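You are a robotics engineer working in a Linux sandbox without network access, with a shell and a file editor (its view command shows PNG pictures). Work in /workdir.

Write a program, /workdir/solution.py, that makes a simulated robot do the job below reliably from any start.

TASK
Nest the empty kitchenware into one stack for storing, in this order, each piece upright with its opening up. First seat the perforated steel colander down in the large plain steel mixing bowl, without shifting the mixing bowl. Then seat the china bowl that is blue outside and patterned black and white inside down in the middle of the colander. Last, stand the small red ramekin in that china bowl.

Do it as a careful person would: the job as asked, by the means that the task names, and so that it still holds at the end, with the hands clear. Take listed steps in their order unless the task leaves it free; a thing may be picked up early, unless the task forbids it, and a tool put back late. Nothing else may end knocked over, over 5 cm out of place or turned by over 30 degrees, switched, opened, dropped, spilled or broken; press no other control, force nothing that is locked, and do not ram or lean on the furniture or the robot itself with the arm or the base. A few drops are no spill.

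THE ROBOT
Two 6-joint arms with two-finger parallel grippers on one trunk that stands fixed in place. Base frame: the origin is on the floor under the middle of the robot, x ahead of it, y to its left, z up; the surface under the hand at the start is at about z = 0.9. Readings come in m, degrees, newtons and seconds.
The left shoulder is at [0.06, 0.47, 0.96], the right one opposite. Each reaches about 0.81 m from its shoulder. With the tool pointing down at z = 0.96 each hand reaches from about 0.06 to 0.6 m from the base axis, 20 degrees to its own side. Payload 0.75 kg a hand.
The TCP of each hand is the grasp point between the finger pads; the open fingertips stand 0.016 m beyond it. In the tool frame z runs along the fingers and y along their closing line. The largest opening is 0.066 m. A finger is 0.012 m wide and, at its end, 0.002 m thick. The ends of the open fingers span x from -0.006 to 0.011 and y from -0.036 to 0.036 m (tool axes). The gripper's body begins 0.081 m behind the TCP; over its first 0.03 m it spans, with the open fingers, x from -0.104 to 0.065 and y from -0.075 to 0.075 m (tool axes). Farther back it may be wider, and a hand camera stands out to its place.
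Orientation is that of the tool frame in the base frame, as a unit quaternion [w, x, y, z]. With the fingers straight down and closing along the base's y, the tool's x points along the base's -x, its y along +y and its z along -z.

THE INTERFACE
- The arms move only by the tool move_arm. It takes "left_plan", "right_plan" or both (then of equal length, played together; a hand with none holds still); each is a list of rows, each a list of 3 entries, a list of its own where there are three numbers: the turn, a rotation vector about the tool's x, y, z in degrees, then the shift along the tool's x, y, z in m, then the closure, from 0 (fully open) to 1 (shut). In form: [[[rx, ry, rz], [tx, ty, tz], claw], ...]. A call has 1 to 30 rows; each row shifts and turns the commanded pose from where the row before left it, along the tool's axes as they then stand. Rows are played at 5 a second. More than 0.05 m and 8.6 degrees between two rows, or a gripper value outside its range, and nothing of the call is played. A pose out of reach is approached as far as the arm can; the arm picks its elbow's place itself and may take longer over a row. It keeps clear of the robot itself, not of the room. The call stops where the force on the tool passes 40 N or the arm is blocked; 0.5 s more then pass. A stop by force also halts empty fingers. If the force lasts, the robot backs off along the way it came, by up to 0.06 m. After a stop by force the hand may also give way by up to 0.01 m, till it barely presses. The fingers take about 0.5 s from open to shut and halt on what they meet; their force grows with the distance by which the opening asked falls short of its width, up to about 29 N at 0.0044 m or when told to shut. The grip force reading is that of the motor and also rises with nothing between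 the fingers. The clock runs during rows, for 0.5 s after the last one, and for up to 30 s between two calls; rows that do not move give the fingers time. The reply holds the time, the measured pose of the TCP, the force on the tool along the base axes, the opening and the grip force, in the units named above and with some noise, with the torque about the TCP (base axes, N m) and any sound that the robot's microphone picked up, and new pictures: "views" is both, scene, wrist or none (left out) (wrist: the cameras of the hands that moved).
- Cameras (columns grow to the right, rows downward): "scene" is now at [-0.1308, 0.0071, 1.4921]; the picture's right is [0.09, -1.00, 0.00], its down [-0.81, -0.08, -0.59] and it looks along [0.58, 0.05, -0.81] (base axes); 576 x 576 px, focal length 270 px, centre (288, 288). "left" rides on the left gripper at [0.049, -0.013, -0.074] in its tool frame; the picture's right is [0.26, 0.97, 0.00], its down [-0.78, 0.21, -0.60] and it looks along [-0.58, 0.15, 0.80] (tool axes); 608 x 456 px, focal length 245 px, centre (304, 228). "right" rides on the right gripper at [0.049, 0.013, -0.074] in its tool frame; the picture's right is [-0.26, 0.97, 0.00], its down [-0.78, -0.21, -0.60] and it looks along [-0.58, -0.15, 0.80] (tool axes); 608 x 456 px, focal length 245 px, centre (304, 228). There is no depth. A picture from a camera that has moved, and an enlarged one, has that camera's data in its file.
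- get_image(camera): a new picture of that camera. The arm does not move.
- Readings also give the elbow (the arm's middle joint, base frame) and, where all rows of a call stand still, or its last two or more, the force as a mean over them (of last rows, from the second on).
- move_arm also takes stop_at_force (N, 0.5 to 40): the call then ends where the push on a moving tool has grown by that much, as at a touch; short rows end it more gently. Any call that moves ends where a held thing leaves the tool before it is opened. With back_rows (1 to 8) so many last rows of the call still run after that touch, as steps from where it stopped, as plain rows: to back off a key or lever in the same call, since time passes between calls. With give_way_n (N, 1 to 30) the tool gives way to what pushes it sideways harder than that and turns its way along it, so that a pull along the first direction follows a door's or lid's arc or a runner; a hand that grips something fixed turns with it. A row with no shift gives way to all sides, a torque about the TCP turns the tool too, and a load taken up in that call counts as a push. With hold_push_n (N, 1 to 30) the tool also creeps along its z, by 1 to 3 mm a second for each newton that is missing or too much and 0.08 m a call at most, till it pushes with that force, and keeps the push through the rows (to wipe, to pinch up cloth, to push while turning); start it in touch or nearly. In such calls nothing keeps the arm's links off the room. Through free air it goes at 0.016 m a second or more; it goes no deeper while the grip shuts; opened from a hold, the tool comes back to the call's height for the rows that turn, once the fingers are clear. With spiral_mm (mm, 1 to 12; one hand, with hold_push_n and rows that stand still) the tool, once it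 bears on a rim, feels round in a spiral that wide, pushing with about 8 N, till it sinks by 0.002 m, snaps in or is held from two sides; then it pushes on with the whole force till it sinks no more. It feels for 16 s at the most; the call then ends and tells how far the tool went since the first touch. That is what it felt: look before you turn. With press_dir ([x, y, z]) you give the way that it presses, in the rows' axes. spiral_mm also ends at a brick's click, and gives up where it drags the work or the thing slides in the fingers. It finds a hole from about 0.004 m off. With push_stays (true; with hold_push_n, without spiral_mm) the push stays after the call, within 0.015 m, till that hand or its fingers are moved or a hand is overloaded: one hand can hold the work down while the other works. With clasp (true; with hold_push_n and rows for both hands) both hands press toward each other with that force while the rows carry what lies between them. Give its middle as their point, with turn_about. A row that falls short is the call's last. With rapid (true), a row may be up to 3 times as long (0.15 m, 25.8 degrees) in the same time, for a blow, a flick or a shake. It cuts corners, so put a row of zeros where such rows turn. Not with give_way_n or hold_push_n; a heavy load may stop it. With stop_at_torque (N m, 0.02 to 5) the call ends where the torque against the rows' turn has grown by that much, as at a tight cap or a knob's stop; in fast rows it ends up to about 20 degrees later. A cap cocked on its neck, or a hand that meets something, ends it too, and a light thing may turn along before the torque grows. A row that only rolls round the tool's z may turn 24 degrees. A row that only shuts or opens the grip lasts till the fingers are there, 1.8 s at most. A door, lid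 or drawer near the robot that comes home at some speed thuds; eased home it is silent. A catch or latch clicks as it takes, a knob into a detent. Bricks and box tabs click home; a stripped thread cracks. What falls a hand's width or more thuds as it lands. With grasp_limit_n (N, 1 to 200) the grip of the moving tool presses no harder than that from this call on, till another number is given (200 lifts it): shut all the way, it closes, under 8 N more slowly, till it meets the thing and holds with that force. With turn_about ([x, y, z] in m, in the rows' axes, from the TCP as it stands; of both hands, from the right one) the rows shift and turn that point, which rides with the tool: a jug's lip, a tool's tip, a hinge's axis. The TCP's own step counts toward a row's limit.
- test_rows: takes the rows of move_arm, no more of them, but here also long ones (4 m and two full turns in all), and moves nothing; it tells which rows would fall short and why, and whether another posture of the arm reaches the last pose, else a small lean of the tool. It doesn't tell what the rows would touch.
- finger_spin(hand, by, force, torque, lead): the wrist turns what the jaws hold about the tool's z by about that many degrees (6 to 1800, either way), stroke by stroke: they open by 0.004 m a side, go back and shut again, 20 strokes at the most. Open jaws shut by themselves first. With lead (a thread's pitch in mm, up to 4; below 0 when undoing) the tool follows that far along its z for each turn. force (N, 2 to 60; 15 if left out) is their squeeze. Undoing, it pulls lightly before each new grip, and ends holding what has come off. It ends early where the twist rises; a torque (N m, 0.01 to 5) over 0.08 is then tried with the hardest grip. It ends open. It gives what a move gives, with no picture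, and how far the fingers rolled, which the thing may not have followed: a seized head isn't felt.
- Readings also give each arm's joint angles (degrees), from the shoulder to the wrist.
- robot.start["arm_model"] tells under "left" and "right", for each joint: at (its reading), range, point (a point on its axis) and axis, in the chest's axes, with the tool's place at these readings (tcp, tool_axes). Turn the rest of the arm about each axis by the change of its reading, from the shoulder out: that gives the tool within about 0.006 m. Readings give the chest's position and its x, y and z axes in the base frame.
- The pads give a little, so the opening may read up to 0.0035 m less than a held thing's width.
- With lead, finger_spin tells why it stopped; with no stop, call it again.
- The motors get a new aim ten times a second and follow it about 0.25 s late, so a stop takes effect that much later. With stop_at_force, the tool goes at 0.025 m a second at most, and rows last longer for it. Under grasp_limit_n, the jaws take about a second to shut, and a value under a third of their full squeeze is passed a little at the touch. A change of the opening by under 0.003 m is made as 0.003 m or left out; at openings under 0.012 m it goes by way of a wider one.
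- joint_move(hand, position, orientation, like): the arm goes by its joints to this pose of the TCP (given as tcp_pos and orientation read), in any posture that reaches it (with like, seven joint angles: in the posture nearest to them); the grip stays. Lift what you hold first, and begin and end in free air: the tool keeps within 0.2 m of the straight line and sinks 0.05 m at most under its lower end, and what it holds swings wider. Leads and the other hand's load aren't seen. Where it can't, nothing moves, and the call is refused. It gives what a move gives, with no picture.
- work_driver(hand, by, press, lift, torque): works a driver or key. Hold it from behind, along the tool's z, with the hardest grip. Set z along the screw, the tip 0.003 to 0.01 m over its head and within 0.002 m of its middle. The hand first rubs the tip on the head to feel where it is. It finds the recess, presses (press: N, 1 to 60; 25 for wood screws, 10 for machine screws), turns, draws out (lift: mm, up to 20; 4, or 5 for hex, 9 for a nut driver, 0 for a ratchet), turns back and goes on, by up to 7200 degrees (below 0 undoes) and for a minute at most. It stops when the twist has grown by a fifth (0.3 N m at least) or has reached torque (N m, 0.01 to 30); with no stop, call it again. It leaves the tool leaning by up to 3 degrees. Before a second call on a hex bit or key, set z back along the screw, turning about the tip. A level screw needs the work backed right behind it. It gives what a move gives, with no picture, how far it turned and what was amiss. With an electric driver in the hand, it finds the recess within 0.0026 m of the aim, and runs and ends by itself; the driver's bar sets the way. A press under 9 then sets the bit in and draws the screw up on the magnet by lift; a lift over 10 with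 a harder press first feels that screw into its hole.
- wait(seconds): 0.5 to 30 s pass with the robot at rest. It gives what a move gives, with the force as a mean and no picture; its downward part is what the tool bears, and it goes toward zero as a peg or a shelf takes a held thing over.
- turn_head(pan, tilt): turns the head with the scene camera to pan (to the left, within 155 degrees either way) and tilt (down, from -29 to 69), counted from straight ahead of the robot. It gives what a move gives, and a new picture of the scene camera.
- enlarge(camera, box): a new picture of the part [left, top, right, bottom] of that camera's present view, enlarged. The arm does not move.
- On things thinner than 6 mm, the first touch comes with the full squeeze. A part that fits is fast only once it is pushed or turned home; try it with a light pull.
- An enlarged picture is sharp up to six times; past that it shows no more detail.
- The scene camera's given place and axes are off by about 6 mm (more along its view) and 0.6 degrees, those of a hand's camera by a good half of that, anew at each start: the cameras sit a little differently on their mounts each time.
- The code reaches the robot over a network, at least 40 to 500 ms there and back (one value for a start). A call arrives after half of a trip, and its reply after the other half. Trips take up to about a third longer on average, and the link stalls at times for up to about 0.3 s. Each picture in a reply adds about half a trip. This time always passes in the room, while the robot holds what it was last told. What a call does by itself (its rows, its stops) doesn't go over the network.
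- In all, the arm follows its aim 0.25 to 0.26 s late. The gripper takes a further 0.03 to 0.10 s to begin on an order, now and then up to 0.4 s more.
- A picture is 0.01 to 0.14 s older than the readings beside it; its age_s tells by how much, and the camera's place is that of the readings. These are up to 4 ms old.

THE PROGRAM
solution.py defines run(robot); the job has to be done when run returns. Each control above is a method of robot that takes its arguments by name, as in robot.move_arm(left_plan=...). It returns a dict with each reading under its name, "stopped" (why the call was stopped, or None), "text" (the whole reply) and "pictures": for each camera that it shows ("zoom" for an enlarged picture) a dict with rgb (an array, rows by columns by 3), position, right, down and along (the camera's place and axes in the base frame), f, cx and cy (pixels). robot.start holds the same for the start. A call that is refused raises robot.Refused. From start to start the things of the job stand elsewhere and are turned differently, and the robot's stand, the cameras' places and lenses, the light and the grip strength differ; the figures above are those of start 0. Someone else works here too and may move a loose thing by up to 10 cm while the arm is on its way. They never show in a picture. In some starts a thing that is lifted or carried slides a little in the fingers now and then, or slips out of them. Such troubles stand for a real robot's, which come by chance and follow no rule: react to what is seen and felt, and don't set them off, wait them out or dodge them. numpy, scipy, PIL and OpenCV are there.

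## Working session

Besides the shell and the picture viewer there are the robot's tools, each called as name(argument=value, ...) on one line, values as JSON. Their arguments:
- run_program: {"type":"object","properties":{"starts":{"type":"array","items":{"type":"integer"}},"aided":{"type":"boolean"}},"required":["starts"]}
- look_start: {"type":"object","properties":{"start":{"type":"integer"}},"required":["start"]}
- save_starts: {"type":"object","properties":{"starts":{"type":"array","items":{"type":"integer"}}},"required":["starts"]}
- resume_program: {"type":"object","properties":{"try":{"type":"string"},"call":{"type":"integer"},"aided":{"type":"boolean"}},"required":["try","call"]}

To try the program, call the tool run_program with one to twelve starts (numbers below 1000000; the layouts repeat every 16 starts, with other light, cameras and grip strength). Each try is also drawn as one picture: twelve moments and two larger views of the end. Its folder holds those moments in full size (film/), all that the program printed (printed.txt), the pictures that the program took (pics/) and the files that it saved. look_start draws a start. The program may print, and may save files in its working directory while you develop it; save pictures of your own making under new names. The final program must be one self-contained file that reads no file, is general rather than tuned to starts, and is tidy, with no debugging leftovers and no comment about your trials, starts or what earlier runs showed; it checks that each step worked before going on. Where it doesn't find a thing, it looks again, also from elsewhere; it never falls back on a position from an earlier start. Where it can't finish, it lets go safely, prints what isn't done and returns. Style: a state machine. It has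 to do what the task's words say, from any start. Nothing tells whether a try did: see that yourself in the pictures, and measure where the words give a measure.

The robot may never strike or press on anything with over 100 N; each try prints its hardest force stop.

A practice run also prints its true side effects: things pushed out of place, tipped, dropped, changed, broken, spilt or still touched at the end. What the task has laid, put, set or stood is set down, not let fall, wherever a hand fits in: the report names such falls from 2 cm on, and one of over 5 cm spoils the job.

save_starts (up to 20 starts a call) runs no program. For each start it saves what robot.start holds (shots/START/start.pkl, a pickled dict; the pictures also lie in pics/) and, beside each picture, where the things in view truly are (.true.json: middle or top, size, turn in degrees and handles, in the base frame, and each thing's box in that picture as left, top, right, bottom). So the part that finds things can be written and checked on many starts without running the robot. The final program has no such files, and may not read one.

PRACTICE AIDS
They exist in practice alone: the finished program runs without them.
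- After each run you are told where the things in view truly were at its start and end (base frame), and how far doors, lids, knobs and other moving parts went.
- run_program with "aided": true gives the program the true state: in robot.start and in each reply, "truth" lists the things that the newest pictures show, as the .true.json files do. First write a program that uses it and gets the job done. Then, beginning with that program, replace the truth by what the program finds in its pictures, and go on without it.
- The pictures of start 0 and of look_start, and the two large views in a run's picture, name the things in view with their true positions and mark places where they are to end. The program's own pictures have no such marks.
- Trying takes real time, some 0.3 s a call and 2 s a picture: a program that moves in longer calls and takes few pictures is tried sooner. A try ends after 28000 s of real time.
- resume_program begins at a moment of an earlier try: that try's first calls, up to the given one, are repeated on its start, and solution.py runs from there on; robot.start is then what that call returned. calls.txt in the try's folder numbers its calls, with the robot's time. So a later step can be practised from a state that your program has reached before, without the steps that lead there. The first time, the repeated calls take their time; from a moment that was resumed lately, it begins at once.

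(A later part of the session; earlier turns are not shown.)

```bash
cd /workdir/dev && cat p2_vision.py p4_plan.py
```

```text
# ---------------------------------------------------------------- pictures

def sample(image, pixels):
    """Values of an image at any array of pixel places; zero outside it."""
    flat = np.clip(np.nan_to_num(pixels), -9, 9999).astype(np.float32).reshape(-1, 2)
    count = len(flat)
    flat = np.pad(flat, ((0, -count % 512), (0, 0))).reshape(-1, 512, 2)
    values = cv2.remap(image, flat, None, cv2.INTER_LINEAR).reshape((-1,) + image.shape[2:])
    return values[:count].reshape(pixels.shape[:-1] + image.shape[2:])


class View:
    """A picture with its camera, its thinned edges and the part of it that nothing known hides."""

    def __init__(self, picture):
        self.rgb = np.asarray(picture['rgb'], np.float32)
        self.eye = np.array(picture['position'], float)
        self.axes = np.array([picture[key] for key in ('right', 'down', 'along')], float)
        self.focal = float(picture['f'])
        self.middle = np.array([picture['cx'], picture['cy']], float) - 0.5
        self.free = np.ones(self.rgb.shape[:2], np.float32)
        self.fields = {}

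    def move(self, motion):
        self.eye, self.axes = placed(motion, self.eye), self.axes @ motion.R.T

    def depth(self, points):
        return np.maximum((points - self.eye) @ self.axes[2], 1e-3)

    def pixel(self, points):
        return (points - self.eye) @ self.axes[:2].T * (self.focal / self.depth(points))[..., None] + self.middle

    def frames(self, points):
        """Whether all these points lie within the picture."""
        pixels = self.pixel(points)
        return bool(np.all((pixels > 0) & (pixels < self.free.shape[::-1])))

    def at_height(self, point, z):
        """Where the line of sight through a point meets a height."""
        return self.eye + (point - self.eye) * (z - self.eye[2]) / (point[2] - self.eye[2])

    def cover(self, points, margin):
        """The part of the picture behind the convex body with these corners, and margin (m) round it."""
        covered = np.zeros_like(self.free)
        points = points[self.depth(points) > 0.004]
        if len(points) > 2:
            hull = cv2.convexHull(np.clip(self.pixel(points), -9999, 9999).astype(np.int32))
            cv2.fillConvexPoly(covered, hull, 1)
            cv2.polylines(covered, [hull], True, 1, 1 + int(2 * margin * self.focal / self.depth(points).max()))
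        return covered

    def hide(self, covered):
        self.free, self.fields = self.free * (1 - covered), {}

    def past(self, ware, rim):
        """This view without what a piece hides."""
        view = copy(self)
        view.hide(self.cover(placed(rim_frame(rim, self.eye - rim.centre), ware_points(ware)), 0.002))
        return view

    def into(self, ware, rim):
        """This view without the near wall of a piece, for a look at what is in it."""
        frame, points = rim_frame(rim, self.eye - rim.centre), ware_points(ware)
        opening = rim.centre + (ware.radius - 0.005) * spokes(rim.axis, round_angles(72))
        view = copy(self)
        view.hide(self.cover(placed(frame, points[points[:, 0] > 0]), 0.002) * (1 - self.cover(opening, 0)))
        return view

    def edges(self, blur):
        """Thin edges, as their strength times the cosine and sine of twice their normal's angle."""
        if not self.fields:
            image = cv2.GaussianBlur(np.log(self.rgb + 14), (0, 0), 1.0)
            gx = cv2.Sobel(image, cv2.CV_32F, 1, 0, scale=1 / 8)
            gy = cv2.Sobel(image, cv2.CV_32F, 0, 1, scale=1 / 8)
            field = cv2.GaussianBlur(np.dstack([dot(gx, gx) - dot(gy, gy), 2 * dot(gx, gy)]), (0, 0), 0.8)
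            power = np.linalg.norm(field, axis=-1)
            angle = np.arctan2(field[..., 1], field[..., 0]) / 2
            step = np.dstack([np.cos(angle), np.sin(angle)])
            grid = np.dstack(np.meshgrid(np.arange(power.shape[1]), np.arange(power.shape[0])))
            crest = (power >= sample(power, grid + step)) & (power > sample(power, grid - step))
            floor = max(0.045 ** 2, 6 * np.median(power))
            self.fields[0] = (field * (crest * self.free / (power + floor))[..., None]).astype(np.float32)
        if blur not in self.fields:
            self.fields[blur] = cv2.GaussianBlur(self.fields[0], (0, 0), blur) * float(blur * np.sqrt(2 * np.pi))
        return self.fields[blur]

    def share_of(self, colour, points):
        """For each row of points, the share of those in free view that have this colour."""
        pixels = self.pixel(points)
        red, green, blue = np.moveaxis(sample(self.rgb, pixels) + 3, -1, 0)
        if colour == 'blue':
            hit = (blue > 1.5 * red) & (blue > 1.15 * green)
        elif colour == 'red':
            hit = (red > 2.3 * green) & (red > 2.0 * blue)
        else:
            hit = (blue > 0.6 * red) & (blue < 1.3 * red) & (green > 25)
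        seen = sample(self.free, pixels) > 0.5
        return (hit & seen).sum(-1) / np.maximum(seen.sum(-1), 0.3 * seen.shape[-1])


class Outline:
    """Rows of points with the direction of an edge through each, as a view would show them."""

    def __init__(self, view, points, tangents):
        self.view, self.points = view, points
        self.normals = unit(np.cross(tangents, points - view.eye))
        across = self.normals @ view.axes[:2].T
        self.metres = np.linalg.norm(across, axis=-1) * view.depth(points) / view.focal
        self.across = unit(across)
        self.pixels = view.pixel(points)
        self.seen = sample(view.free, self.pixels) > 0.5

    @classmethod
    def of_rims(cls, view, ware, centres, axes, count):
        """The rim edges of a piece, one row for each pose."""
        radial = np.tile(spokes(axes, round_angles(count)), (1, len(ware.rings), 1))
        radius, depth, outward, upward, share = np.repeat(np.array(ware.rings), count, 0).T[..., None]
        axes = axes[:, None]
        points = centres[:, None] + radius * radial - depth * axes
        outline = cls(view, points, np.cross(axes, radial))
        outline.seen &= dot(outward * radial + upward * axes, unit(view.eye - points)) > share[:, 0]
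        return outline

    def response(self, blur, offsets):
        """How much edge of the right direction lies so many pixels beside each point."""
        field = sample(self.view.edges(blur), self.pixels[:, :, None] + offsets[:, None] * self.across[:, :, None])
        x, y = self.across[..., :1], self.across[..., 1:]
        return np.clip(field[..., 0] * (x * x - y * y) + field[..., 1] * 2 * x * y, 0, None) * self.seen[..., None]

    def hits(self, blur):
        """For each row, how many of its points lie on edges."""
        return np.minimum(self.response(blur, np.zeros(1))[..., 0] / 0.8, 1).sum(1)


def support(outlines, blur, least=0.3):
    """For each row of the outlines, the share of it in view that lies on edges; least is the share due in view."""
    seen = np.concatenate([outline.seen for outline in outlines], 1)
    return sum(outline.hits(blur) for outline in outlines) / np.maximum(seen.sum(1), least * seen.shape[1])


def fit_rim(views, ware, guess, shift, tilt, least=0.3, pivot=None, strict=False, tries=150):
    """The pose that lays a piece's rim best on the edges of these views, or None if it doesn't show.

    shift (m; one figure, or one for each axis) and tilt (degrees, about the pivot) tell how far off
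    the guess may be; the fit is begun from so many tries within that. A strict fit asks for more of
    the rim: it is to tell whether the piece is there.
    """
    pivot = guess.centre if pivot is None else pivot
    spread = np.r_[np.broadcast_to(shift, 3), np.radians([tilt, tilt])]
    first, second = plane_axes(guess.axis)
    state = np.random.default_rng(0).normal(size=(tries, 5)) * spread
    state[0] = 0
    offsets = np.arange(-3.0, 4.0)

    def poses():
        lean = state[:, 3:4] * first + state[:, 4:] * second
        lift = np.outer(lean @ (pivot - guess.centre), guess.axis)
        return guess.centre + state[:, :3] + lift, unit(guess.axis + lean)

    for blur, rounds, count, keep in ((6, 3, 48, 0.7), (3, 4, 48, 0.4), (1.6, 5, 96, 0.3), (1.0, 5, 180, 0)):
        for _ in range(rounds):
            centres, axes = poses()
            stiffness, force = np.diag(spread ** -2), -(state / spread ** 2)[..., None]
            for view in views:
                outline = Outline.of_rims(view, ware, centres, axes, count)
                pull = outline.response(blur, offsets * blur) ** 2 * np.exp(-offsets ** 2 / 6)
                total = pull.sum(-1) + 1e-9
                miss = pull @ offsets / total * blur * outline.metres
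                weight = np.minimum(total, 1) / (blur * outline.metres + 1e-6) ** 2 * 24 / count
                lever = outline.points - (pivot + state[:, None, :3])
                rise = dot(outline.normals, axes[:, None])
                slopes = np.dstack([outline.normals, -rise * (lever @ first), -rise * (lever @ second)])
                weighted = (slopes * weight[..., None]).transpose(0, 2, 1)
                stiffness, force = stiffness + weighted @ slopes, force + weighted @ miss[..., None]
            state = state + np.linalg.solve(stiffness, force)[..., 0]
        scores = support([Outline.of_rims(view, ware, *poses(), count) for view in views], max(blur * 0.7, 1.2), least)
        order = np.argsort(0.004 * np.sum((state / spread) ** 2, 1) - scores)[:max(1, int(keep * len(state)))]
        state = state[order]
    centres, axes = poses()
    return judged(ware, Rim(centres[0], axes[0]), scores[order[0]], strict)


def judged(ware, rim, score, strict):
    """The rim, if enough of it lies on edges; a steel one is partly lost in what it mirrors."""
    enough = (0.5 if ware.colour else 0.33) + 0.13 * strict
    return rim if score > enough else None


def colour_match(view, ware, centres, axis=UP):
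    """How well places in a view show a piece's coloured wall (facing the camera) and its white inside."""
    toward = unit(np.cross(axis, np.cross(view.eye - centres, axis)))[:, None]
    angles = np.linspace(-1.1, 1.1, 9)[:, None]
    near = np.cos(angles) * toward + np.sin(angles) * np.cross(axis, toward)
    outside = [centres[:, None] + ware.radius_at(ware.height - depth) * near - depth * axis for depth in (0.012, 0.022)]
    inside = [centres[:, None] - part * ware.radius * near for part in (0.6, 0.8)]
    return view.share_of(ware.colour, np.concatenate(outside, 1)) * view.share_of('white', np.concatenate(inside, 1))


def likely_places(view, ware, z, area, count):
    """The places in an area where a view is most like an upright piece with its rim at the height z."""
    step = 0.005
    xs, ys = (np.arange(low, high, step) for low, high in area)
    centres = np.stack(np.meshgrid(xs, ys, [z], indexing='ij'), -1).reshape(-1, 3)
    blur = float(np.clip(np.round(0.003 * view.focal / np.median(view.depth(centres)), 1), 1.2, 6))
    score = np.concatenate([support([Outline.of_rims(view, ware, part, UP[None], 40)], blur)
                            for part in np.array_split(centres, 1 + len(centres) // 4000)])
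    if ware.colour:
        score = score * (0.3 + colour_match(view, ware, centres))
    places = []
    for _ in range(count):
        places.append(centres[score.argmax()])
        score[level_distance(centres, places[-1]) < 0.6 * ware.radius] = -1
    return places


def looks_like_steel(view, ware, rim):
    """Steel mirrors the room, so it is not much brighter inside than the picture as a whole."""
    radii = ware.radius * spokes(rim.axis, round_angles(24))
    inside = np.concatenate([rim.centre + part * radii for part in (0.3, 0.5, 0.7)])
    return np.median(sample(view.rgb, view.pixel(inside))) < 2.4 * np.median(view.rgb)


def find_handles(view, ware, rim):
    """The bearing of a piece's pair of handles, and how well they show there."""
    angles = np.radians(np.arange(0.0, 180.0, 1.5))
    wires = placed(rim_frame(rim, heading(0)), np.array([handle_points(ware, angle) for angle in angles]))
    runs = np.gradient(wires.reshape(len(angles), 2, -1, 3), axis=2).reshape(wires.shape)
    score = support([Outline(view, wires, unit(runs))], 3.0)
    return angles[score.argmax()], score.max() - np.median(score)


# ---------------------------------------------------------------- planning

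APPROACH_GAPS = {0.046: 0.0, 0.03: 0.015, 0.018: 0.025}     # of the fingers, each with its cost
HOVER = 0.045                   # fingertips over the rim for the look before a pinch
CLEARANCE = 0.04                # of what is carried, over the stack
MOST_ROLL = 0.85                # of what the wrist allows

# astride and grip are the tool's poses in the rim frame before and after the fingers shut;
# body holds the piece's points in that frame.
Pinch = namedtuple('Pinch', 'arm outward astride grip cost gap body', defaults=(None,))
Seating = namedtuple('Seating', 'frame side rise cost')


def headroom(points, things, margin):
    """How far points could sink before one comes within margin (sideways) of these pieces or the counter."""
    room = points[:, 2].min() - COUNTER_Z
    for ware, rim in things:
        offsets = points - rim.centre
        height = offsets @ rim.axis
        distance = np.sqrt(np.maximum(dot(offsets, offsets) - height ** 2, 0))
        over = distance < ware.extent + margin
        if over.any():
            room = min(room, np.min(height[over] + ware.height - ware.floor_at(distance[over] + margin)))
    return room


def top_of(things):
    return max(rim_points(*thing)[:, 2].max() for thing in things)


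def seat_in(taker, ware):
    """The rim of a piece that is seated in another."""
    return Rim(foot_of(*taker) + taker.ware.floor_at(ware.wall[0][0]) * taker.rim.axis + ware.height * UP, UP)


def nominal_grip(arm, ware, skew, lean=0.0):
    """The tool in the rim frame when it pinches the wall, leaning by skew along it and by lean more than it does."""
    half = ware.pinch_depth / 2
    on_wall = np.array([ware.radius_at(ware.height - half) - ware.thickness / 2, 0, -half])
    upright = np.column_stack([[0, arm.sign, 0], [arm.sign, 0, 0], -UP])
    axes = turn([0, np.radians(ware.pinch_lean + lean), 0]) @ turn([np.radians(arm.sign * skew), 0, 0]) @ upright
    return Pose(on_wall + (half - TIP) * axes[:, 2], axes)


def plan_seating(arm, ware, body, grip, read_grip, stack, side=None):
    """The lowest, most central and level pose for a held piece at which the fingers can open inside the stack.

    grip is the true pose of the tool in the rim frame, read_grip the one by the arm's readings;
    side is the bearing of the pinch, if that is settled.
    """
    foot = foot_of(ware, seat_in(stack[-1], ware))
    home = bearing(arm.shoulder - foot)
    hand = placed(grip, opening_points(ware.release_gap))
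    berth = 0.008 if stack[-1].ware is MIXING_BOWL else 0.005
    if side is None:
        choices = product(home + np.radians(np.arange(-70, 71, 10)), (*range(-24, 0, 3), *range(0, 13)), (0.0,))
    else:
        choices = product((side,), range(-24, 13), (-0.004, -0.002, 0.0, 0.002))
    seatings = []
    for side, tip, off in choices:
        axes = turn(side * UP) @ turn([0, -np.radians(tip), 0])
        frame = Pose(foot + off * heading(side) + ware.height * axes[:, 2], axes)
        touch = -headroom(placed(frame, body), stack, 0.0)
        rise = max(touch, berth - headroom(placed(frame, hand), stack, 0.003))
        frame = Pose(frame.p + rise * UP, axes)
        pose = chained(frame, read_grip)
        over = arm.overreach(pose)
        cost = (rise + (rise - touch) + abs(off) + 0.0002 * abs(tip) + 0.003 * abs(wrapped(side - home))
                + 0.05 * max(0, over + 0.03) + 5 * max(0, over) + max(0, arm.roll(pose) - MOST_ROLL))
        seatings.append(Seating(frame, side, rise, cost))
    return min(seatings, key=lambda seating: seating.cost)


def plan_pinch(arm, ware, rim, handles, stack, failed=None):
    """The most natural pinch on a piece that this arm reaches, clear of its handles and of the stack.

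    The fingers lean along the rim as much as the arm needs to reach into the stack afterwards.
    A piece that is lost swings down toward its pinch, so that is turned from the counter's front edge.
    A pinch like the failed one is taken only if there is no good other one.
    """
    body = ware_points(ware)
    grips = {skew: nominal_grip(arm, ware, skew) for skew in (0, 9, 18, 27)}
    costs = {skew: 0.00012 * skew + plan_seating(arm, ware, body, grip, grip, stack).cost
             for skew, grip in grips.items()}
    home = bearing(arm.shoulder - rim.centre)
    safe_x = min(rim.centre[0], stack[0].rim.centre[0])
    options = []
    for skew, lean in product(grips, range(0, 40, 3)):
        astride = nominal_grip(arm, ware, skew, lean)
        for off in range(-75, 76, 5):
            side = home + np.radians(off)
            if handles is not None and abs(wrapped(2 * (side - handles))) / 2 < np.radians(29):
                continue
            pose = chained(rim_frame(rim, heading(side)), astride)
            way_in = [pose, backed(pose, 0.035), backed(pose, ware.pinch_depth + HOVER)]
            over, roll = max(map(arm.overreach, way_in)), arm.roll(pose)
            if over < 0 and roll < MOST_ROLL and not arm.crowds_shoulder(pose):
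                landing_x = rim.centre[0] + 2 * ware.radius * np.cos(side)
                cost = (costs[skew] + 0.00002 * abs(off) + 0.002 * roll + 0.5 * ware.radius * np.radians(lean)
                        + 0.3 * max(0, over + EASE) + 0.05 * max(0, safe_x - landing_x))
                if failed and failed.arm is arm and degrees_between(failed.outward, heading(side)) < 22:
                    cost += 0.02
                options += [(Pinch(arm, heading(side), astride, grips[skew], cost + narrowing, gap), way_in)
                            for gap, narrowing in APPROACH_GAPS.items()]
    hands = {gap: hand_points(gap) for gap in APPROACH_GAPS}
    for pinch, way_in in sorted(options, key=lambda option: option[0].cost):
        if all(headroom(placed(step, hands[pinch.gap]), stack, pinch.gap / 8) > 0.005 for step in way_in):
            if ware.handle:
                body = np.concatenate([body, handle_points(ware, handles - bearing(pinch.outward))])
            return pinch._replace(body=body)
    return None


def carrying(arm, ware, grip, frame, ease=EASE):
    """The tool's pose for a held piece in this rim frame, tipped as much more as the arm needs to reach it."""
    return arm.leant(chained(frame, grip), frame.p - ware.height / 2 * frame.R[:, 2], ease)


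def passing_over(arm, ware, grip, place, side, top, ease=EASE):
    """The tool's pose that holds a piece over a place, with the piece and the hand clear of the height top."""
    points = np.concatenate([placed(inverse(grip), ware_points(ware)), hand_points(0)])
    frame = Pose(np.r_[place[:2], top + CLEARANCE + ware.height], turn(side * UP))
    for _ in range(3):
        pose = carrying(arm, ware, grip, frame, ease)
        frame = Pose(frame.p + (top + CLEARANCE - placed(pose, points)[:, 2].min()) * UP, frame.R)
    return pose


def rise_over(arm, ware, grip, stack):
    """Poses that lift a held piece higher than the stack; where the reach is short, toward the shoulder."""
    start = chained(arm.pose, inverse(grip))
    middle, side = start.p - ware.height / 2 * start.R[:, 2], bearing(start.R[:, 0])
    bottom, top = foot_of(ware, rim_of(start))[2], top_of(stack)
    inward = heading(bearing(arm.shoulder - middle))
    poses = []
    for z in np.linspace(min(bottom, top), top, 4):
        level = passing_over(arm, ware, grip, middle, side, z, ease=-np.inf)
        place = middle + inward * np.clip(1.2 * (arm.overreach(level) + EASE), 0, 0.7 * max(0, z + CLEARANCE - bottom))
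        if any(level_distance(place, rim.centre) < other.extent + ware.extent + CLEARANCE for other, rim in stack):
            place = middle
        poses.append(passing_over(arm, ware, grip, place, side, z))
    return poses


def swing_over(arm, ware, grip, place, side, top):
    """Poses that carry a held piece to a place, on an arc round the shoulder."""
    start = chained(arm.pose, inverse(grip))
    a, b = start.p - ware.height / 2 * start.R[:, 2] - arm.shoulder, place - arm.shoulder
    first_side = bearing(start.R[:, 0])
    poses = []
    for part in np.linspace(0, 1, 9)[1:]:
        angle = bearing(a) + part * wrapped(bearing(b) - bearing(a))
        distance = np.hypot(*a[:2]) + part * (np.hypot(*b[:2]) - np.hypot(*a[:2]))
        poses.append(passing_over(arm, ware, grip, arm.shoulder + distance * heading(angle),
                                  first_side + part * wrapped(side - first_side), top))
    return poses
```

```bash
cd /workdir/dev && cat dev_tail.py; ls; ls ../runs | tail -30; cat fv.py; cat summ.py
```

```text
# ======== development wrapper (not part of the final program) ========
import pickle as _pk, time as _time, traceback as _tb, sys as _sys
np.set_printoptions(precision=1, suppress=True, linewidth=200)
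_NAMES = {'mixing bowl': 'steel mixing bowl', 'colander': 'colander', 'china bowl': 'serving bowl', 'ramekin': 'ramekin'}
_S = dict(truth={}, log=[], fits=[], clock=0, n=0, job=None, pic=None, score=0, mix=None)

_START0 = {'arm_model': {'left': {'at': [-0.12, -19.28, 0.0, 90.73, 0.08, 108.84, -0.17], 'range': [[-175.0, 175.0], [-104.0, 70.0], [0.0, 0.0], [2.0, 178.0], [-175.0, 175.0], [-105.0, 126.0], [-175.0, 175.0]], 'point': [[0.06, 0.47, -0.048], [0.06, 0.47, 0.0], [0.06, 0.47, 0.0], [0.0172, 0.4699, 0.3028], [0.2068, 0.4703, 0.3664], [0.3016, 0.4705, 0.3982], [0.3011, 0.4704, 0.2935]], 'axis': [[0.0, 0.0, -1.0], [-0.0021, 1.0, 0.0], [0.0, 0.0, 0.0], [-0.0021, 1.0, 0.0], [-0.9481, -0.002, -0.318], [-0.0017, 1.0, -0.0013], [0.0052, 0.0013, 1.0]], 'slides': [False, False, False, False, False, False, False], 'tcp': [0.3006, 0.4703, 0.1985], 'tool_axes': [[-1.0, 0.0005, 0.0044], [0.0005, 1.0, -0.0013], [-0.0044, -0.0013, -1.0]]}, 'right': {'at': [0.03, -19.27, 0.0, 90.76, -0.12, 108.89, 0.08], 'range': [[-175.0, 175.0], [-104.0, 70.0], [0.0, 0.0], [2.0, 178.0], [-175.0, 175.0], [-105.0, 126.0], [-175.0, 175.0]], 'point': [[0.06, -0.47, -0.0481], [0.06, -0.47, 0.0], [0.06, -0.47, 0.0], [0.0172, -0.47, 0.3028], [0.2069, -0.4699, 0.3663], [0.3017, -0.4699, 0.3981], [0.301, -0.4701, 0.2933]], 'axis': [[0.0, 0.0, 1.0], [-0.0006, 1.0, 0.0], [0.0, 0.0, 0.0], [-0.0006, 1.0, 0.0], [0.9483, 0.0006, 0.3174], [0.0001, 1.0, -0.002], [-0.0066, -0.002, -1.0]], 'slides': [False, False, False, False, False, False, False], 'tcp': [0.3004, -0.4702, 0.1983], 'tool_axes': [[-1.0, 0.0022, 0.0058], [0.0022, 1.0, -0.002], [-0.0058, -0.002, -1.0]]}}}

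class _Spy:
    def __init__(s, robot):
        s._r = robot; s.start = robot.start; s.Refused = robot.Refused
        s._note('start', {}, robot.start)
    def _note(s, name, kw, r):
        if r.get('pictures'):
            _S['pic'] = _S['n']
            _S['truth'].update({t['name']: dict(t, n=_S['n']) for t in r.get('truth') or []})
        _S['clock'] = r.get('clock', _S['clock'])
        d = {k: v for k, v in r.items() if k != 'pictures'}
        d.update(call=name, kw=kw, n=_S['n'], cams={c: {k: v for k, v in p.items() if k != 'rgb'} for c, p in (r.get('pictures') or {}).items()})
        _S['log'].append(d)
    def __getattr__(s, name):
        def f(**kw):
            r = getattr(s._r, name)(**kw)
            _S['n'] += 1
            s._note(name, kw, r)
            if name == 'move_arm':
                h = 'left' if 'left_plan' in kw else 'right'
                arm = [a for a in _S['job'].arms if a.hand == h][0]
                snd = [l for l in r['text'].split('\n') if 'sound' in l.lower() or 'thud' in l.lower()]
                print(f"   #{_S['n']} {h[0]} t={r['clock']} p={np.array(r[h+'_tcp_pos'])*1000} lag={(np.array(r[h+'_tcp_pos'])-arm.aim.p)*1000} F={np.linalg.norm(r[h+'_force']):.0f} gap={r[h+'_finger_gap']*1000:.1f} over={arm.overreach(arm.aim)*1000:.0f}", r['stopped'] or '', *snd)
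            return r
        return f

def _true(ware):
    return _S['truth'].get(_NAMES[ware.name])

_view = Camera.view
def _v(self, picture):
    v = _view(self, picture); v.n = _S['pic']; v.cam = self.name
    return v
Camera.view = _v
_judged = judged
def judged(ware, rim, score, strict):
    _S['score'] = score; _S['rim'] = rim
    return _judged(ware, rim, score, strict)
_fit_rim = fit_rim
def fit_rim(views, ware, guess, shift, tilt, **kw):
    f = _fit_rim(views, ware, guess, shift, tilt, **kw)
    t = _true(ware); rim = _S['rim']
    mid = rim.centre - ware.height / 2 * rim.axis
    err = f"err={(mid - t['centre']) * 1000} true={np.array(t['centre'])*1000} tilt {t['tilt']}{'' if t['n'] >= views[0].n else ' OLD'}" if t else f'at {mid*1000}'
    print(f"   #{views[0].n} fit {ware.name[:3]} {''.join(v.cam[0] for v in views)} s={_S['score']:.2f}{'' if f else ' FAIL'} move={(rim.centre - guess.centre) * 1000} axis={np.degrees(rim.axis[:2])} {err}")
    _S['fits'].append(dict(n=views[0].n, ware=ware.name, guess=tuple(guess), shift=shift, tilt=tilt, kw=kw, rim=tuple(rim), ok=bool(f), support=_S['score'], truth=t, state=_S.get('state'),
        views=[dict(n=v.n, cam=v.cam, eye=v.eye, axes=v.axes, free=np.packbits(v.free > .5)) for v in views]))
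    return f

def _wrap(name, fmt):
    g = globals()[name]
    def w(*a, **k):
        r = g(*a, **k)
        s = fmt(r, *a)
        if s: print('     ', name, s)
        return r
    globals()[name] = w
def _g(g): return f"[r {g.p[0]*1000:.0f} d {-(g.p+TIP*g.R[:,2])[2]*1000:.0f} {np.degrees(np.arcsin(-g.R[:2,2])).round()}]"
_wrap('find_handles', lambda r, *a: f'{np.degrees(r[0]):.0f} {r[1]:.2f}')
_wrap('looks_like_steel', lambda r, *a: '' if r else 'NO')
_wrap('colour_match', lambda r, *a: f'{r[0]:.2f}' if len(r) == 1 else '')
_wrap('plan_pinch', lambda r, *a: f'{r.arm.hand} {np.degrees(bearing(r.outward)):.0f} {_g(r.astride)} gap {r.gap} cost {r.cost*1000:.1f}' if r else '')
def _seat(r, arm, ware, body, grip, rg, stack, side=None):
    if grip is rg: return
    seat = foot_of(ware, seat_in(stack[-1], ware)); goal = foot_of(ware, rim_of(r.frame))
    now = foot_of(ware, rim_of(chained(arm.pose, inverse(rg))))
    return f'side {np.degrees(wrapped(r.side - bearing(arm.shoulder - seat))):.0f} tip {np.degrees(np.arcsin(r.frame.R[2,0])):.0f} foot {(goal - seat)*1000} now {(now - goal)*1000} grip {_g(grip)} read {_g(rg)}'
_wrap('plan_seating', _seat)

def _state(name):
    g = getattr(Job, name)
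    def w(self, *a, **k):
        print(f'== {name} {self.ware.name} t={_S["clock"]}'); _S['state'] = name
        return g(self, *a, **k)
    setattr(Job, name, w)
for _n in 'survey locate sight_stack approach close_in grasp lift carry lower straighten release inspect give_up recover put_back finish'.split():
    if hasattr(Job, _n): _state(_n)

def _preset(job, spy):
    job.head.face(*HEAD_POSES[0])
    def tr(w): return Rim(np.array(_true(w)['centre']) + w.height / 2 * UP, UP)
    seen = fit_rim([job.head.zoom(rim_points(COLANDER, tr(COLANDER)), 0.03)], COLANDER, tr(COLANDER), 0.01, 2.0)
    job.stack = [Standing(MIXING_BOWL, Rim(np.r_[seen.centre[:2], 1.025], UP)), Standing(COLANDER, seen)]
    job.ware, job.rim, job.setbacks = CHINA_BOWL, tr(CHINA_BOWL), 1
    job.survey = job.next_piece

def run(robot):
    spy = _Spy(robot)
    out = _sys.stdout
    with open('dev.txt', 'w') as fh:
        _sys.stdout = fh
        try:
            if 'arm_model' not in spy.start:
                print('RESUME', list(spy.start))
                spy.start = dict(_START0, **spy.start)
            _S['job'] = Job(spy)
            if spy.start['clock'] > 1: _preset(_S['job'], spy)
            _S['job'].run()
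            for w in ORDER:
                t = _true(w)
                if t: print(' END', w.name, t['centre'], 'tilt', t['tilt'], t['foot_top_z'])
        except Exception:
            print(_tb.format_exc()); print(_tb.format_exc()[-600:], file=out)
        finally:
            _sys.stdout = out
            _pk.dump(dict(log=_S['log'], fits=_S['fits']), open('log.pkl', 'wb'))
    print(''.join(l for l in open('dev.txt') if l[0] not in ' =')[-900:])
core.py
dev_tail.py
dev_tail_plain.py
e1.py
e2.py
e3.py
e_r2.py
exp_margin.py
exp_pry.py
exp_resume.py
fv.py
kin.py
lib0.py
mk.sh
mont.py
old1
old2
old3
old4
old5
old6
p1_base.py
p2_vision.py
p3_arm.py
p4_plan.py
p5_job.py
rel.py
sh.py
shifts.py
slips.py
solution_v1.py
summ.py
t1.py
t10.py
t11.py
t12.py
t13.py
t14.py
t15.py
t16.py
t17.py
t18.py
t19.py
t2.py
t20.py
t21.py
t22.py
t23.py
t24.py
t25.py
t3.py
t30.py
t31.py
t32.py
t33.py
t4.py
t40.py
t41.py
t42.py
t43.py
t44.py
t45.py
t5.py
t6.py
t7.py
t8.py
t8b.py
t9.py
tools.py
016_start1004
016_start1005
016_start1006
016_start1007
016_start1008
016_start1009
016_start1010
016_start1011
017_start1001
018_start1000
018_start1001
019_start1001
019_start102
019_start104
020_start1001
021_start1000
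021_start1001
021_start110
022_start200
022_start201
022_start202
022_start203
022_start204
022_start205
022_start206
022_start207
022_start208
022_start209
022_start210
022_start211
"""fv.py RUN_START cols scale n1 n2 ...: overlays of the fits made at these calls"""
from tools import *
import glob, core
from core import *
WN={w.name:w for w in ORDER}
def rundir(r):
    a,b=r.split('_'); return f'/workdir/runs/{int(a):03d}_start{b}'
def getlog(r): return pickle.load(open(rundir(r)+'/log.pkl','rb'))
def picfile(r,log,n):
    d=log['log'][n]; cam=list(d['cams'])[0]
    k=sum(len(x['cams']) for x in log['log'][1:n])
    files=sorted(f for f in glob.glob(rundir(r)+'/pics/*.png') if '/000_' not in f)
    assert files[k].endswith(cam+'.png'),(files[k],cam)
    return files[k],cam
def view_of(r,log,f,k=0):
    d=f['views'][k]
    fn,cam=picfile(r,log,d['n'])
    pic=dict(log['log'][d['n']]['cams'][cam]); pic['rgb']=np.asarray(Image.open(fn).convert('RGB'))
    v=View(pic); v.axes=d['axes']; v.eye=d['eye']
    v.free=np.unpackbits(d['free'])[:v.free.size].reshape(v.free.shape).astype(np.float32)
    return v
def views_of(r,log,f): return [view_of(r,log,f,k) for k in range(len(f['views']))]
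def over(v,w,rim,s=1,col=(0,255,0),im=None):
    if im is None:
        im=(255*(v.rgb/255)**.6).astype(np.uint8).copy()
        e=cv2.morphologyEx(v.free,cv2.MORPH_GRADIENT,np.ones((2,2)))>0; im[e]=(255,0,255)
        im=cv2.resize(im,None,fx=s,fy=s,interpolation=cv2.INTER_CUBIC)
    o=Outline.of_rims(v,w,rim.centre[None],rim.axis[None],120)
    draw(im,o.pixels[0][o.seen[0]]+.5,col,s); return im
if __name__=='__main__':
    ims=[]; s=float(sys.argv[2])
    for a in sys.argv[3:]:
        r,ns=a.split(':'); log=getlog(r)
        for n in ns.split(','):
            fs=[f for f in log['fits'] if f['n']==int(n)]
            for k in range(len(fs[0]['views'])):
                v=view_of(r,log,fs[0],k); im=None
                for f,col in zip(fs,[(0,255,0),(255,255,0),(0,255,255),(255,0,0)]*3): im=over(v,WN[f['ware']],Rim(*f['rim']),s,col,im)
                ims.append(im)
    mont(ims,'/workdir/pics/a.png',int(sys.argv[1]))
"""summ.py RUN...: one line for each aided try"""
import sys, glob, pickle, re, numpy as np
N=['steel mixing bowl','colander','serving bowl','ramekin']
for a in sys.argv[1:]:
    for d in sorted(glob.glob(f'/workdir/runs/{int(a):03d}_start*'),key=lambda s:int(s.split('start')[1])):
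        st=int(d.split('start')[1])
        try: L=pickle.load(open(d+'/log.pkl','rb'))['log']
        except Exception as e: print(st,'no log'); continue
        T={}; hist=[]; F=0; drops=[]; rel=None; shifts=[]; m0=None
        for x in L:
            if x['cams']:
                for t in x.get('truth') or []: T[t['name']]=t
            if m0 is None and N[0] in T: m0=np.array(T[N[0]]['centre'])
            if x['call']=='move_arm':
                h='left' if 'left_plan' in x['kw'] else 'right'; F=max(F,np.linalg.norm(x[h+'_force']))
            hist.append({k:(np.array(v['centre']),v['tilt']) for k,v in T.items() if k in N})
        txt=open(d+'/dev.txt').read().split('\n'); n=0; out=[]; pend=None
        for l in txt:
            m=re.match(r'   #(\d+)',l)
            if m:
                n=int(m.group(1))
                if pend and pend[2] and 'fit' in l:
                    k=pend[0]; a_,b_=hist[pend[1]][k],hist[n][k]
                    out.append(f"{k[:3]} drop {(a_[0][2]-b_[0][2])*1000:.0f} t{a_[1]}>{b_[1]} m{np.linalg.norm((hist[n][N[0]][0]-m0)[:2])*1000:.0f}"); pend=None
            if l.startswith('== release'):
                pend=[{'col':N[1],'chi':N[2],'ram':N[3]}[l.split()[2][:3]],n,False]
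            if l.startswith('== inspect') and pend: pend[2]=True
        e=hist[-1]
        off=' '.join(f"{np.linalg.norm((e[N[k]][0]-e[N[k-1]][0])[:2])*1000:.0f}/{e[N[k]][0][2]*1000:.0f}/{e[N[k]][1]}" for k in(1,2,3))
        clock=[x['clock'] for x in L if 'clock' in x][-1]
        print(f"{st}({st%16}) t={clock:.0f} F={F:.0f} | {' | '.join(out)} || {off}")
        for l in txt:
            if l and l[0] not in ' =' and l!='All pieces are nested.': print('      ',l[:200])
```

```bash
cd /workdir/dev && cat slips.py; python3 slips.py 2>&1 | tail -60
```

```text
import sys,glob,re
for a in sys.argv[1:]:
  for d in sorted(glob.glob(f'/workdir/runs/{int(a):03d}_start*'),key=lambda s:int(s.split('start')[1])):
    T=open(d+'/dev.txt').read().split('\n')
    for i,l in enumerate(T):
        if l[:1] not in ' =' and ('left the tool' in l or 'not in the fingers' in l):
            b=[x for x in T[:i] if ' fit ' in x and x.split()[2]==l[:3]][-1]; p=[x for x in T[:i] if 'plan_pinch '+('left' if l[:3]=='col' else 'right') in x][-1]
            mv=[x for x in T[:i] if re.match(r'   #\d+ [lr] t=',x)]; st=[x for x in T[:i] if x.startswith('==')][-1]
            n=[x for x in T[i:] if ' fit ' in x and x.split()[2]==l[:3]]
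            print(d.split('/')[-1],st[3:],'|',b.split('true=')[1],'->',n[0].split('true=')[1] if n else '','| pinch',p.split()[2],'|',re.search(r'p=\[.*?\]',mv[-1]).group(0), re.search(r'row \d+',l).group(0) if 'row' in l else '')
```

```bash
cd /workdir/runs && grep -v "fit " 022_start200/dev.txt | head -70; grep -n "put_back" -B14 -A30 022_start205/dev.txt | cut -c1-220 | head -90
```

```text
== survey mixing bowl t=0.0
   #1 r t=2.4 p=[ 302.7 -472.  1157.9] lag=[ 2.8 -1.8 -2.1] F=17 gap=66.0 over=-43 
      find_handles 108 0.13
== locate colander t=3.5
      find_handles 90 0.74
      plan_pinch left 120 [r 111 d 26 [14. -0.]] gap 0.046 cost 21.4
      plan_pinch right -127 [r 112 d 23 [38. -0.]] gap 0.046 cost 52.1
== sight_stack colander t=5.7
   #9 r t=11.7 p=[ 236.  -263.6 1311.4] lag=[-1.  -4.4  0.7] F=24 gap=66.0 over=-16 
== approach colander t=11.7
   #12 l t=14.7 p=[ 350.2  330.2 1086.1] lag=[-0.3  0.1  2.3] F=8 gap=46.0 over=-138 
== close_in colander t=14.7
   #14 l t=17.1 p=[ 361.3  329.7 1024.6] lag=[1.2 1.4 4.8] F=8 gap=46.0 over=-198 
   #15 l t=18.5 p=[ 360.8  326.1 1014.3] lag=[0.5 0.7 4.6] F=7 gap=46.0 over=-205 
== grasp colander t=18.5
   #16 l t=20.3 p=[ 361.1  326.1 1013.7] lag=[0.8 0.7 4. ] F=4 gap=3.7 over=-205 
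== lift colander t=20.3
   #17 l t=23.9 p=[ 365.6  328.8 1169.5] lag=[ -0.9   2.3 -14.3] F=9 gap=0.0 over=-70 stopped in row 13 (left hand): the held thing left the tool; the commanded pose is now the measured one
colander: a move ended early: stopped in row 13 (left hand): the held thing left the tool; the commanded pose is now the measured one
== recover colander t=23.9
   #18 l t=25.7 p=[ 365.8  328.7 1169.3] lag=[ 0.2 -0.1 -0.2] F=11 gap=22.0 over=-82 
   #19 l t=27.2 p=[ 361.5  332.4 1185. ] lag=[-2.   0.4 -0. ] F=18 gap=22.0 over=-70 
   #20 l t=28.8 p=[ 360.8  332.4 1186.6] lag=[-2.7  0.4  1.6] F=17 gap=34.0 over=-70 
   #21 l t=31.0 p=[ 302.6  468.4 1157.7] lag=[ 2.7 -1.4 -2.3] F=15 gap=34.0 over=-43 
   #22 r t=33.7 p=[ 297.6 -473.  1162.7] lag=[-2.3 -2.8  2.7] F=8 gap=66.0 over=-43 
== locate colander t=33.7
      find_handles 176 0.26
      find_handles 101 0.24
      find_handles 110 0.32
      find_handles 104 0.28
      find_handles 84 0.36
   #35 r t=45.0 p=[ 316.5 -385.4 1301.2] lag=[-3.  -5.4  1.4] F=23 gap=66.0 over=-24 
      find_handles 112 0.37
   #38 r t=48.1 p=[ 407.2 -184.9 1246.6] lag=[-0.3 -6.5  2.7] F=24 gap=66.0 over=-20 
      find_handles 26 0.35
   #43 r t=51.8 p=[ 208.2 -232.8 1307. ] lag=[ 3.1  2.  -5.4] F=11 gap=66.0 over=-21 
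   #47 r t=55.9 p=[ 296.6 -473.2 1162.9] lag=[-3.3 -3.   2.9] F=7 gap=66.0 over=-43 
   #48 l t=57.9 p=[ 315.8  380.9 1299.8] lag=[-3.8  1.1  0. ] F=24 gap=34.0 over=-24 
      find_handles 10 0.30
   #53 l t=61.4 p=[ 405.8  179.7 1243.9] lag=[-1.7  1.4  0. ] F=24 gap=34.0 over=-20 
      find_handles 104 0.52
      looks_like_steel NO
   #57 l t=64.9 p=[ 205.5  228.  1304.9] lag=[ 0.3 -6.5 -7.5] F=6 gap=34.0 over=-20 
      find_handles 174 0.30
      find_handles 87 0.33
      find_handles 62 0.26
   #62 l t=69.3 p=[ 296.7  470.4 1163.5] lag=[-3.2  0.6  3.5] F=8 gap=34.0 over=-43 
colander: the colander is not to be seen
== recover colander t=69.3
== locate colander t=69.3
      find_handles 176 0.25
      find_handles 110 0.33
      find_handles 102 0.33
      find_handles 84 0.36
   #75 r t=80.6 p=[ 319.2 -387.7 1300.9] lag=[-0.3 -7.7  1.1] F=22 gap=66.0 over=-24 
      find_handles 112 0.33
      find_handles 12 0.30
   #79 r t=83.9 p=[ 408.2 -185.  1246.7] lag=[ 0.7 -6.6  2.8] F=24 gap=66.0 over=-20 
      find_handles 26 0.35
   #84 r t=87.4 p=[ 207.5 -235.1 1309.9] lag=[ 2.4 -0.3 -2.5] F=12 gap=66.0 over=-21 
   #87 r t=91.3 p=[ 297.4 -471.9 1162.3] lag=[-2.5 -1.7  2.3] F=9 gap=66.0 over=-43 
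   #88 l t=93.2 p=[ 317.8  380.9 1300.5] lag=[-1.8  1.1  0.7] F=21 gap=34.0 over=-24 
   #93 l t=96.7 p=[ 405.1  180.5 1244.4] lag=[-2.4  2.2  0.5] F=25 gap=34.0 over=-20 
      find_handles 93 0.43
      looks_like_steel NO
   #96 l t=99.8 p=[ 206.6  227.2 1305.3] lag=[ 1.4 -7.3 -7.1] F=11 gap=34.0 over=-20 
      find_handles 172 0.27
   #101 l t=104.1 p=[ 295.8  471.3 1164.2] lag=[-4.1  1.5  4.2] F=7 gap=34.0 over=-43 
colander: the colander is not to be seen
== recover colander t=104.1
86-   #60 fit col l s=0.70 move=[21.   2.5  7.7] axis=[0.1 0.9] err=[16.1  2.8  7. ] true=[401.  -1. 974.] tilt 3
87-   #61 fit col l s=0.80 move=[22.8  1.9  7.9] axis=[1.1 0.8] err=[16.8  2.3  7.3] true=[401.  -1. 974.] tilt 3
88-== approach china bowl t=94.9
89-   #62 r t=98.7 p=[ 358.3 -523.3 1037.2] lag=[-0.7  0.3  4.1] F=8 gap=46.0 over=-120 
90-== close_in china bowl t=98.7
91-   #63 fit chi r s=0.99 move=[ 4.6 -6.8 -3.1] axis=[-0.   2.2] err=[-5.2 -6.1 -2.6] true=[ 378. -417.  937.] tilt 0
92-   #64 r t=101.7 p=[ 366.4 -514.3  973.7] lag=[ 0.7 -0.9  4.7] F=8 gap=46.0 over=-165 
93-   #65 r t=103.2 p=[ 365.2 -511.6  965. ] lag=[ 0.6 -1.4  4.4] F=8 gap=46.0 over=-170 
94-== grasp china bowl t=103.2
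95-   #66 r t=105.2 p=[ 365.6 -510.8  964.9] lag=[ 1.  -0.6  4.3] F=6 gap=9.0 over=-170 
96-== lift china bowl t=105.2
97-   #67 r t=109.2 p=[ 364.  -512.3 1144.5] lag=[-1.6 -0.6 -2.1] F=22 gap=20.7 over=-49 
98-china bowl: it hangs askew in the fingers
99-== recover china bowl t=109.2
100:== put_back china bowl t=109.2
101-   #68 r t=113.3 p=[ 368.3 -520.6 1054.9] lag=[ 2.7 -8.9 53. ] F=8 gap=6.2 over=-143 stopped in row 17 (right hand): the force on the tool passed its limit at 40 N (the readings are from after the stop); the commande
102-china bowl: a move ended early: stopped in row 17 (right hand): the force on the tool passed its limit at 40 N (the readings are from after the stop); the commanded pose is now the measured one
103-== recover china bowl t=113.3
104:== put_back china bowl t=113.3
105-   #69 r t=115.2 p=[ 368.3 -521.5 1055.9] lag=[ 2.7 -9.8 54. ] F=6 gap=4.7 over=-143 stopped in row 6 (right hand): the force on the tool passed its limit at 43 N (the readings are from after the stop); the commanded
106-china bowl: a move ended early: stopped in row 6 (right hand): the force on the tool passed its limit at 43 N (the readings are from after the stop); the commanded pose is now the measured one
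107-== recover china bowl t=115.2
108:== put_back china bowl t=115.2
109-   #70 r t=117.1 p=[ 365.1 -510.3 1048.2] lag=[-0.5  1.4 46.3] F=2 gap=0.0 over=-143 stopped in row 4 (right hand): the held thing left the tool; the commanded pose is now the measured one
110-china bowl: a move ended early: stopped in row 4 (right hand): the held thing left the tool; the commanded pose is now the measured one
111-== recover china bowl t=117.1
112-   #71 r t=119.1 p=[ 365.2 -510.5 1048.3] lag=[ 0.1 -0.2  0.1] F=1 gap=14.0 over=-114 
113-   #72 r t=121.5 p=[ 362.2 -520.4 1091.2] lag=[-1.7  0.7 -1.5] F=15 gap=14.0 over=-84 
114-   #73 r t=123.3 p=[ 361.5 -521.2 1143.1] lag=[-2.5  0.1 -0.2] F=17 gap=14.0 over=-50 
115-   #74 r t=125.1 p=[ 305.  -470.1 1158.4] lag=[ 5.  -0.  -1.8] F=15 gap=14.0 over=-43 
116-   #75 l t=128.2 p=[ 295.9  469.5 1164.5] lag=[-4.1 -0.4  4.3] F=7 gap=65.9 over=-43 
117-== locate china bowl t=128.2
118-   #77 fit chi s s=0.40 FAIL move=[  8.7 -20.4  19.7] axis=[-4.  -1.8] err=[ 16.3 479.   54.3] true=[ 385. -499.  937.] tilt 0
119-   #77 fit chi s s=0.45 FAIL move=[-17.7  18.2  56.6] axis=[ 0.8 10.6] err=[-13.2 509.6  91.7] true=[ 385. -499.  937.] tilt 0
120-   #79 fit chi s s=0.97 move=[-2.7  5.   2.1] axis=[-0.1  0. ] err=[-12.7   4.    2.6] true=[ 385. -499.  937.] tilt 0
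121-      colour_match 0.83
122-      plan_pinch right -120 [r 90 d 25 [16. -0.]] gap 0.046 cost 17.0
123-== sight_stack china bowl t=131.5
124-   #81 fit col s s=0.79 move=[-0.   0.  -0.2] axis=[3.4 0.7] err=[-8.6  0.6 -0.8] true=[401.  -1. 974.] tilt 3
125-   #82 l t=139.0 p=[ 228.8  230.4 1316.1] lag=[-3.1  0.6  1.6] F=22 gap=65.9 over=-16 
126-   #83 fit col l s=0.72 move=[21.4  2.9  8.2] axis=[0.1 1. ] err=[16.4  3.2  7.5] true=[401.  -1. 974.] tilt 3
127-   #84 fit col l s=0.79 move=[23.   2.2  8.3] axis=[1.1 0.8] err=[17.   2.7  7.6] true=[401.  -1. 974.] tilt 3
128-== approach china bowl t=139.0
129-   #85 r t=143.2 p=[ 319.5 -591.9 1038.2] lag=[-0.4 -0.2  5.1] F=9 gap=46.0 over=-129 
130-== close_in china bowl t=143.2
131-   #86 fit chi r s=0.99 move=[ 3.4 -5.7 -2.6] axis=[0.9 2. ] err=[-7.9 -5.1 -2. ] true=[ 385. -499.  937.] tilt 0
132-   #87 r t=146.2 p=[ 332.8 -583.2  972.8] lag=[ 0.5 -1.1  4.4] F=9 gap=46.0 over=-174 
133-   #88 r t=147.8 p=[ 332.9 -580.   966. ] lag=[ 0.5 -0.4  4.7] F=7 gap=46.0 over=-179 
134-== grasp china bowl t=147.8
135-   #89 r t=149.8 p=[ 333.9 -579.5  965.3] lag=[1.5 0.1 4. ] F=8 gap=7.4 over=-179 
136-== lift china bowl t=149.8
137-   #90 r t=153.2 p=[ 334.3 -581.7 1082.5] lag=[  0.7  -1.3 -64.7] F=7 gap=0.0 over=-59 stopped in row 11 (right hand): the held thing left the tool; the commanded pose is now the measured one
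138-china bowl: a move ended early: stopped in row 11 (right hand): the held thing left the tool; the commanded pose is now the measured one
```

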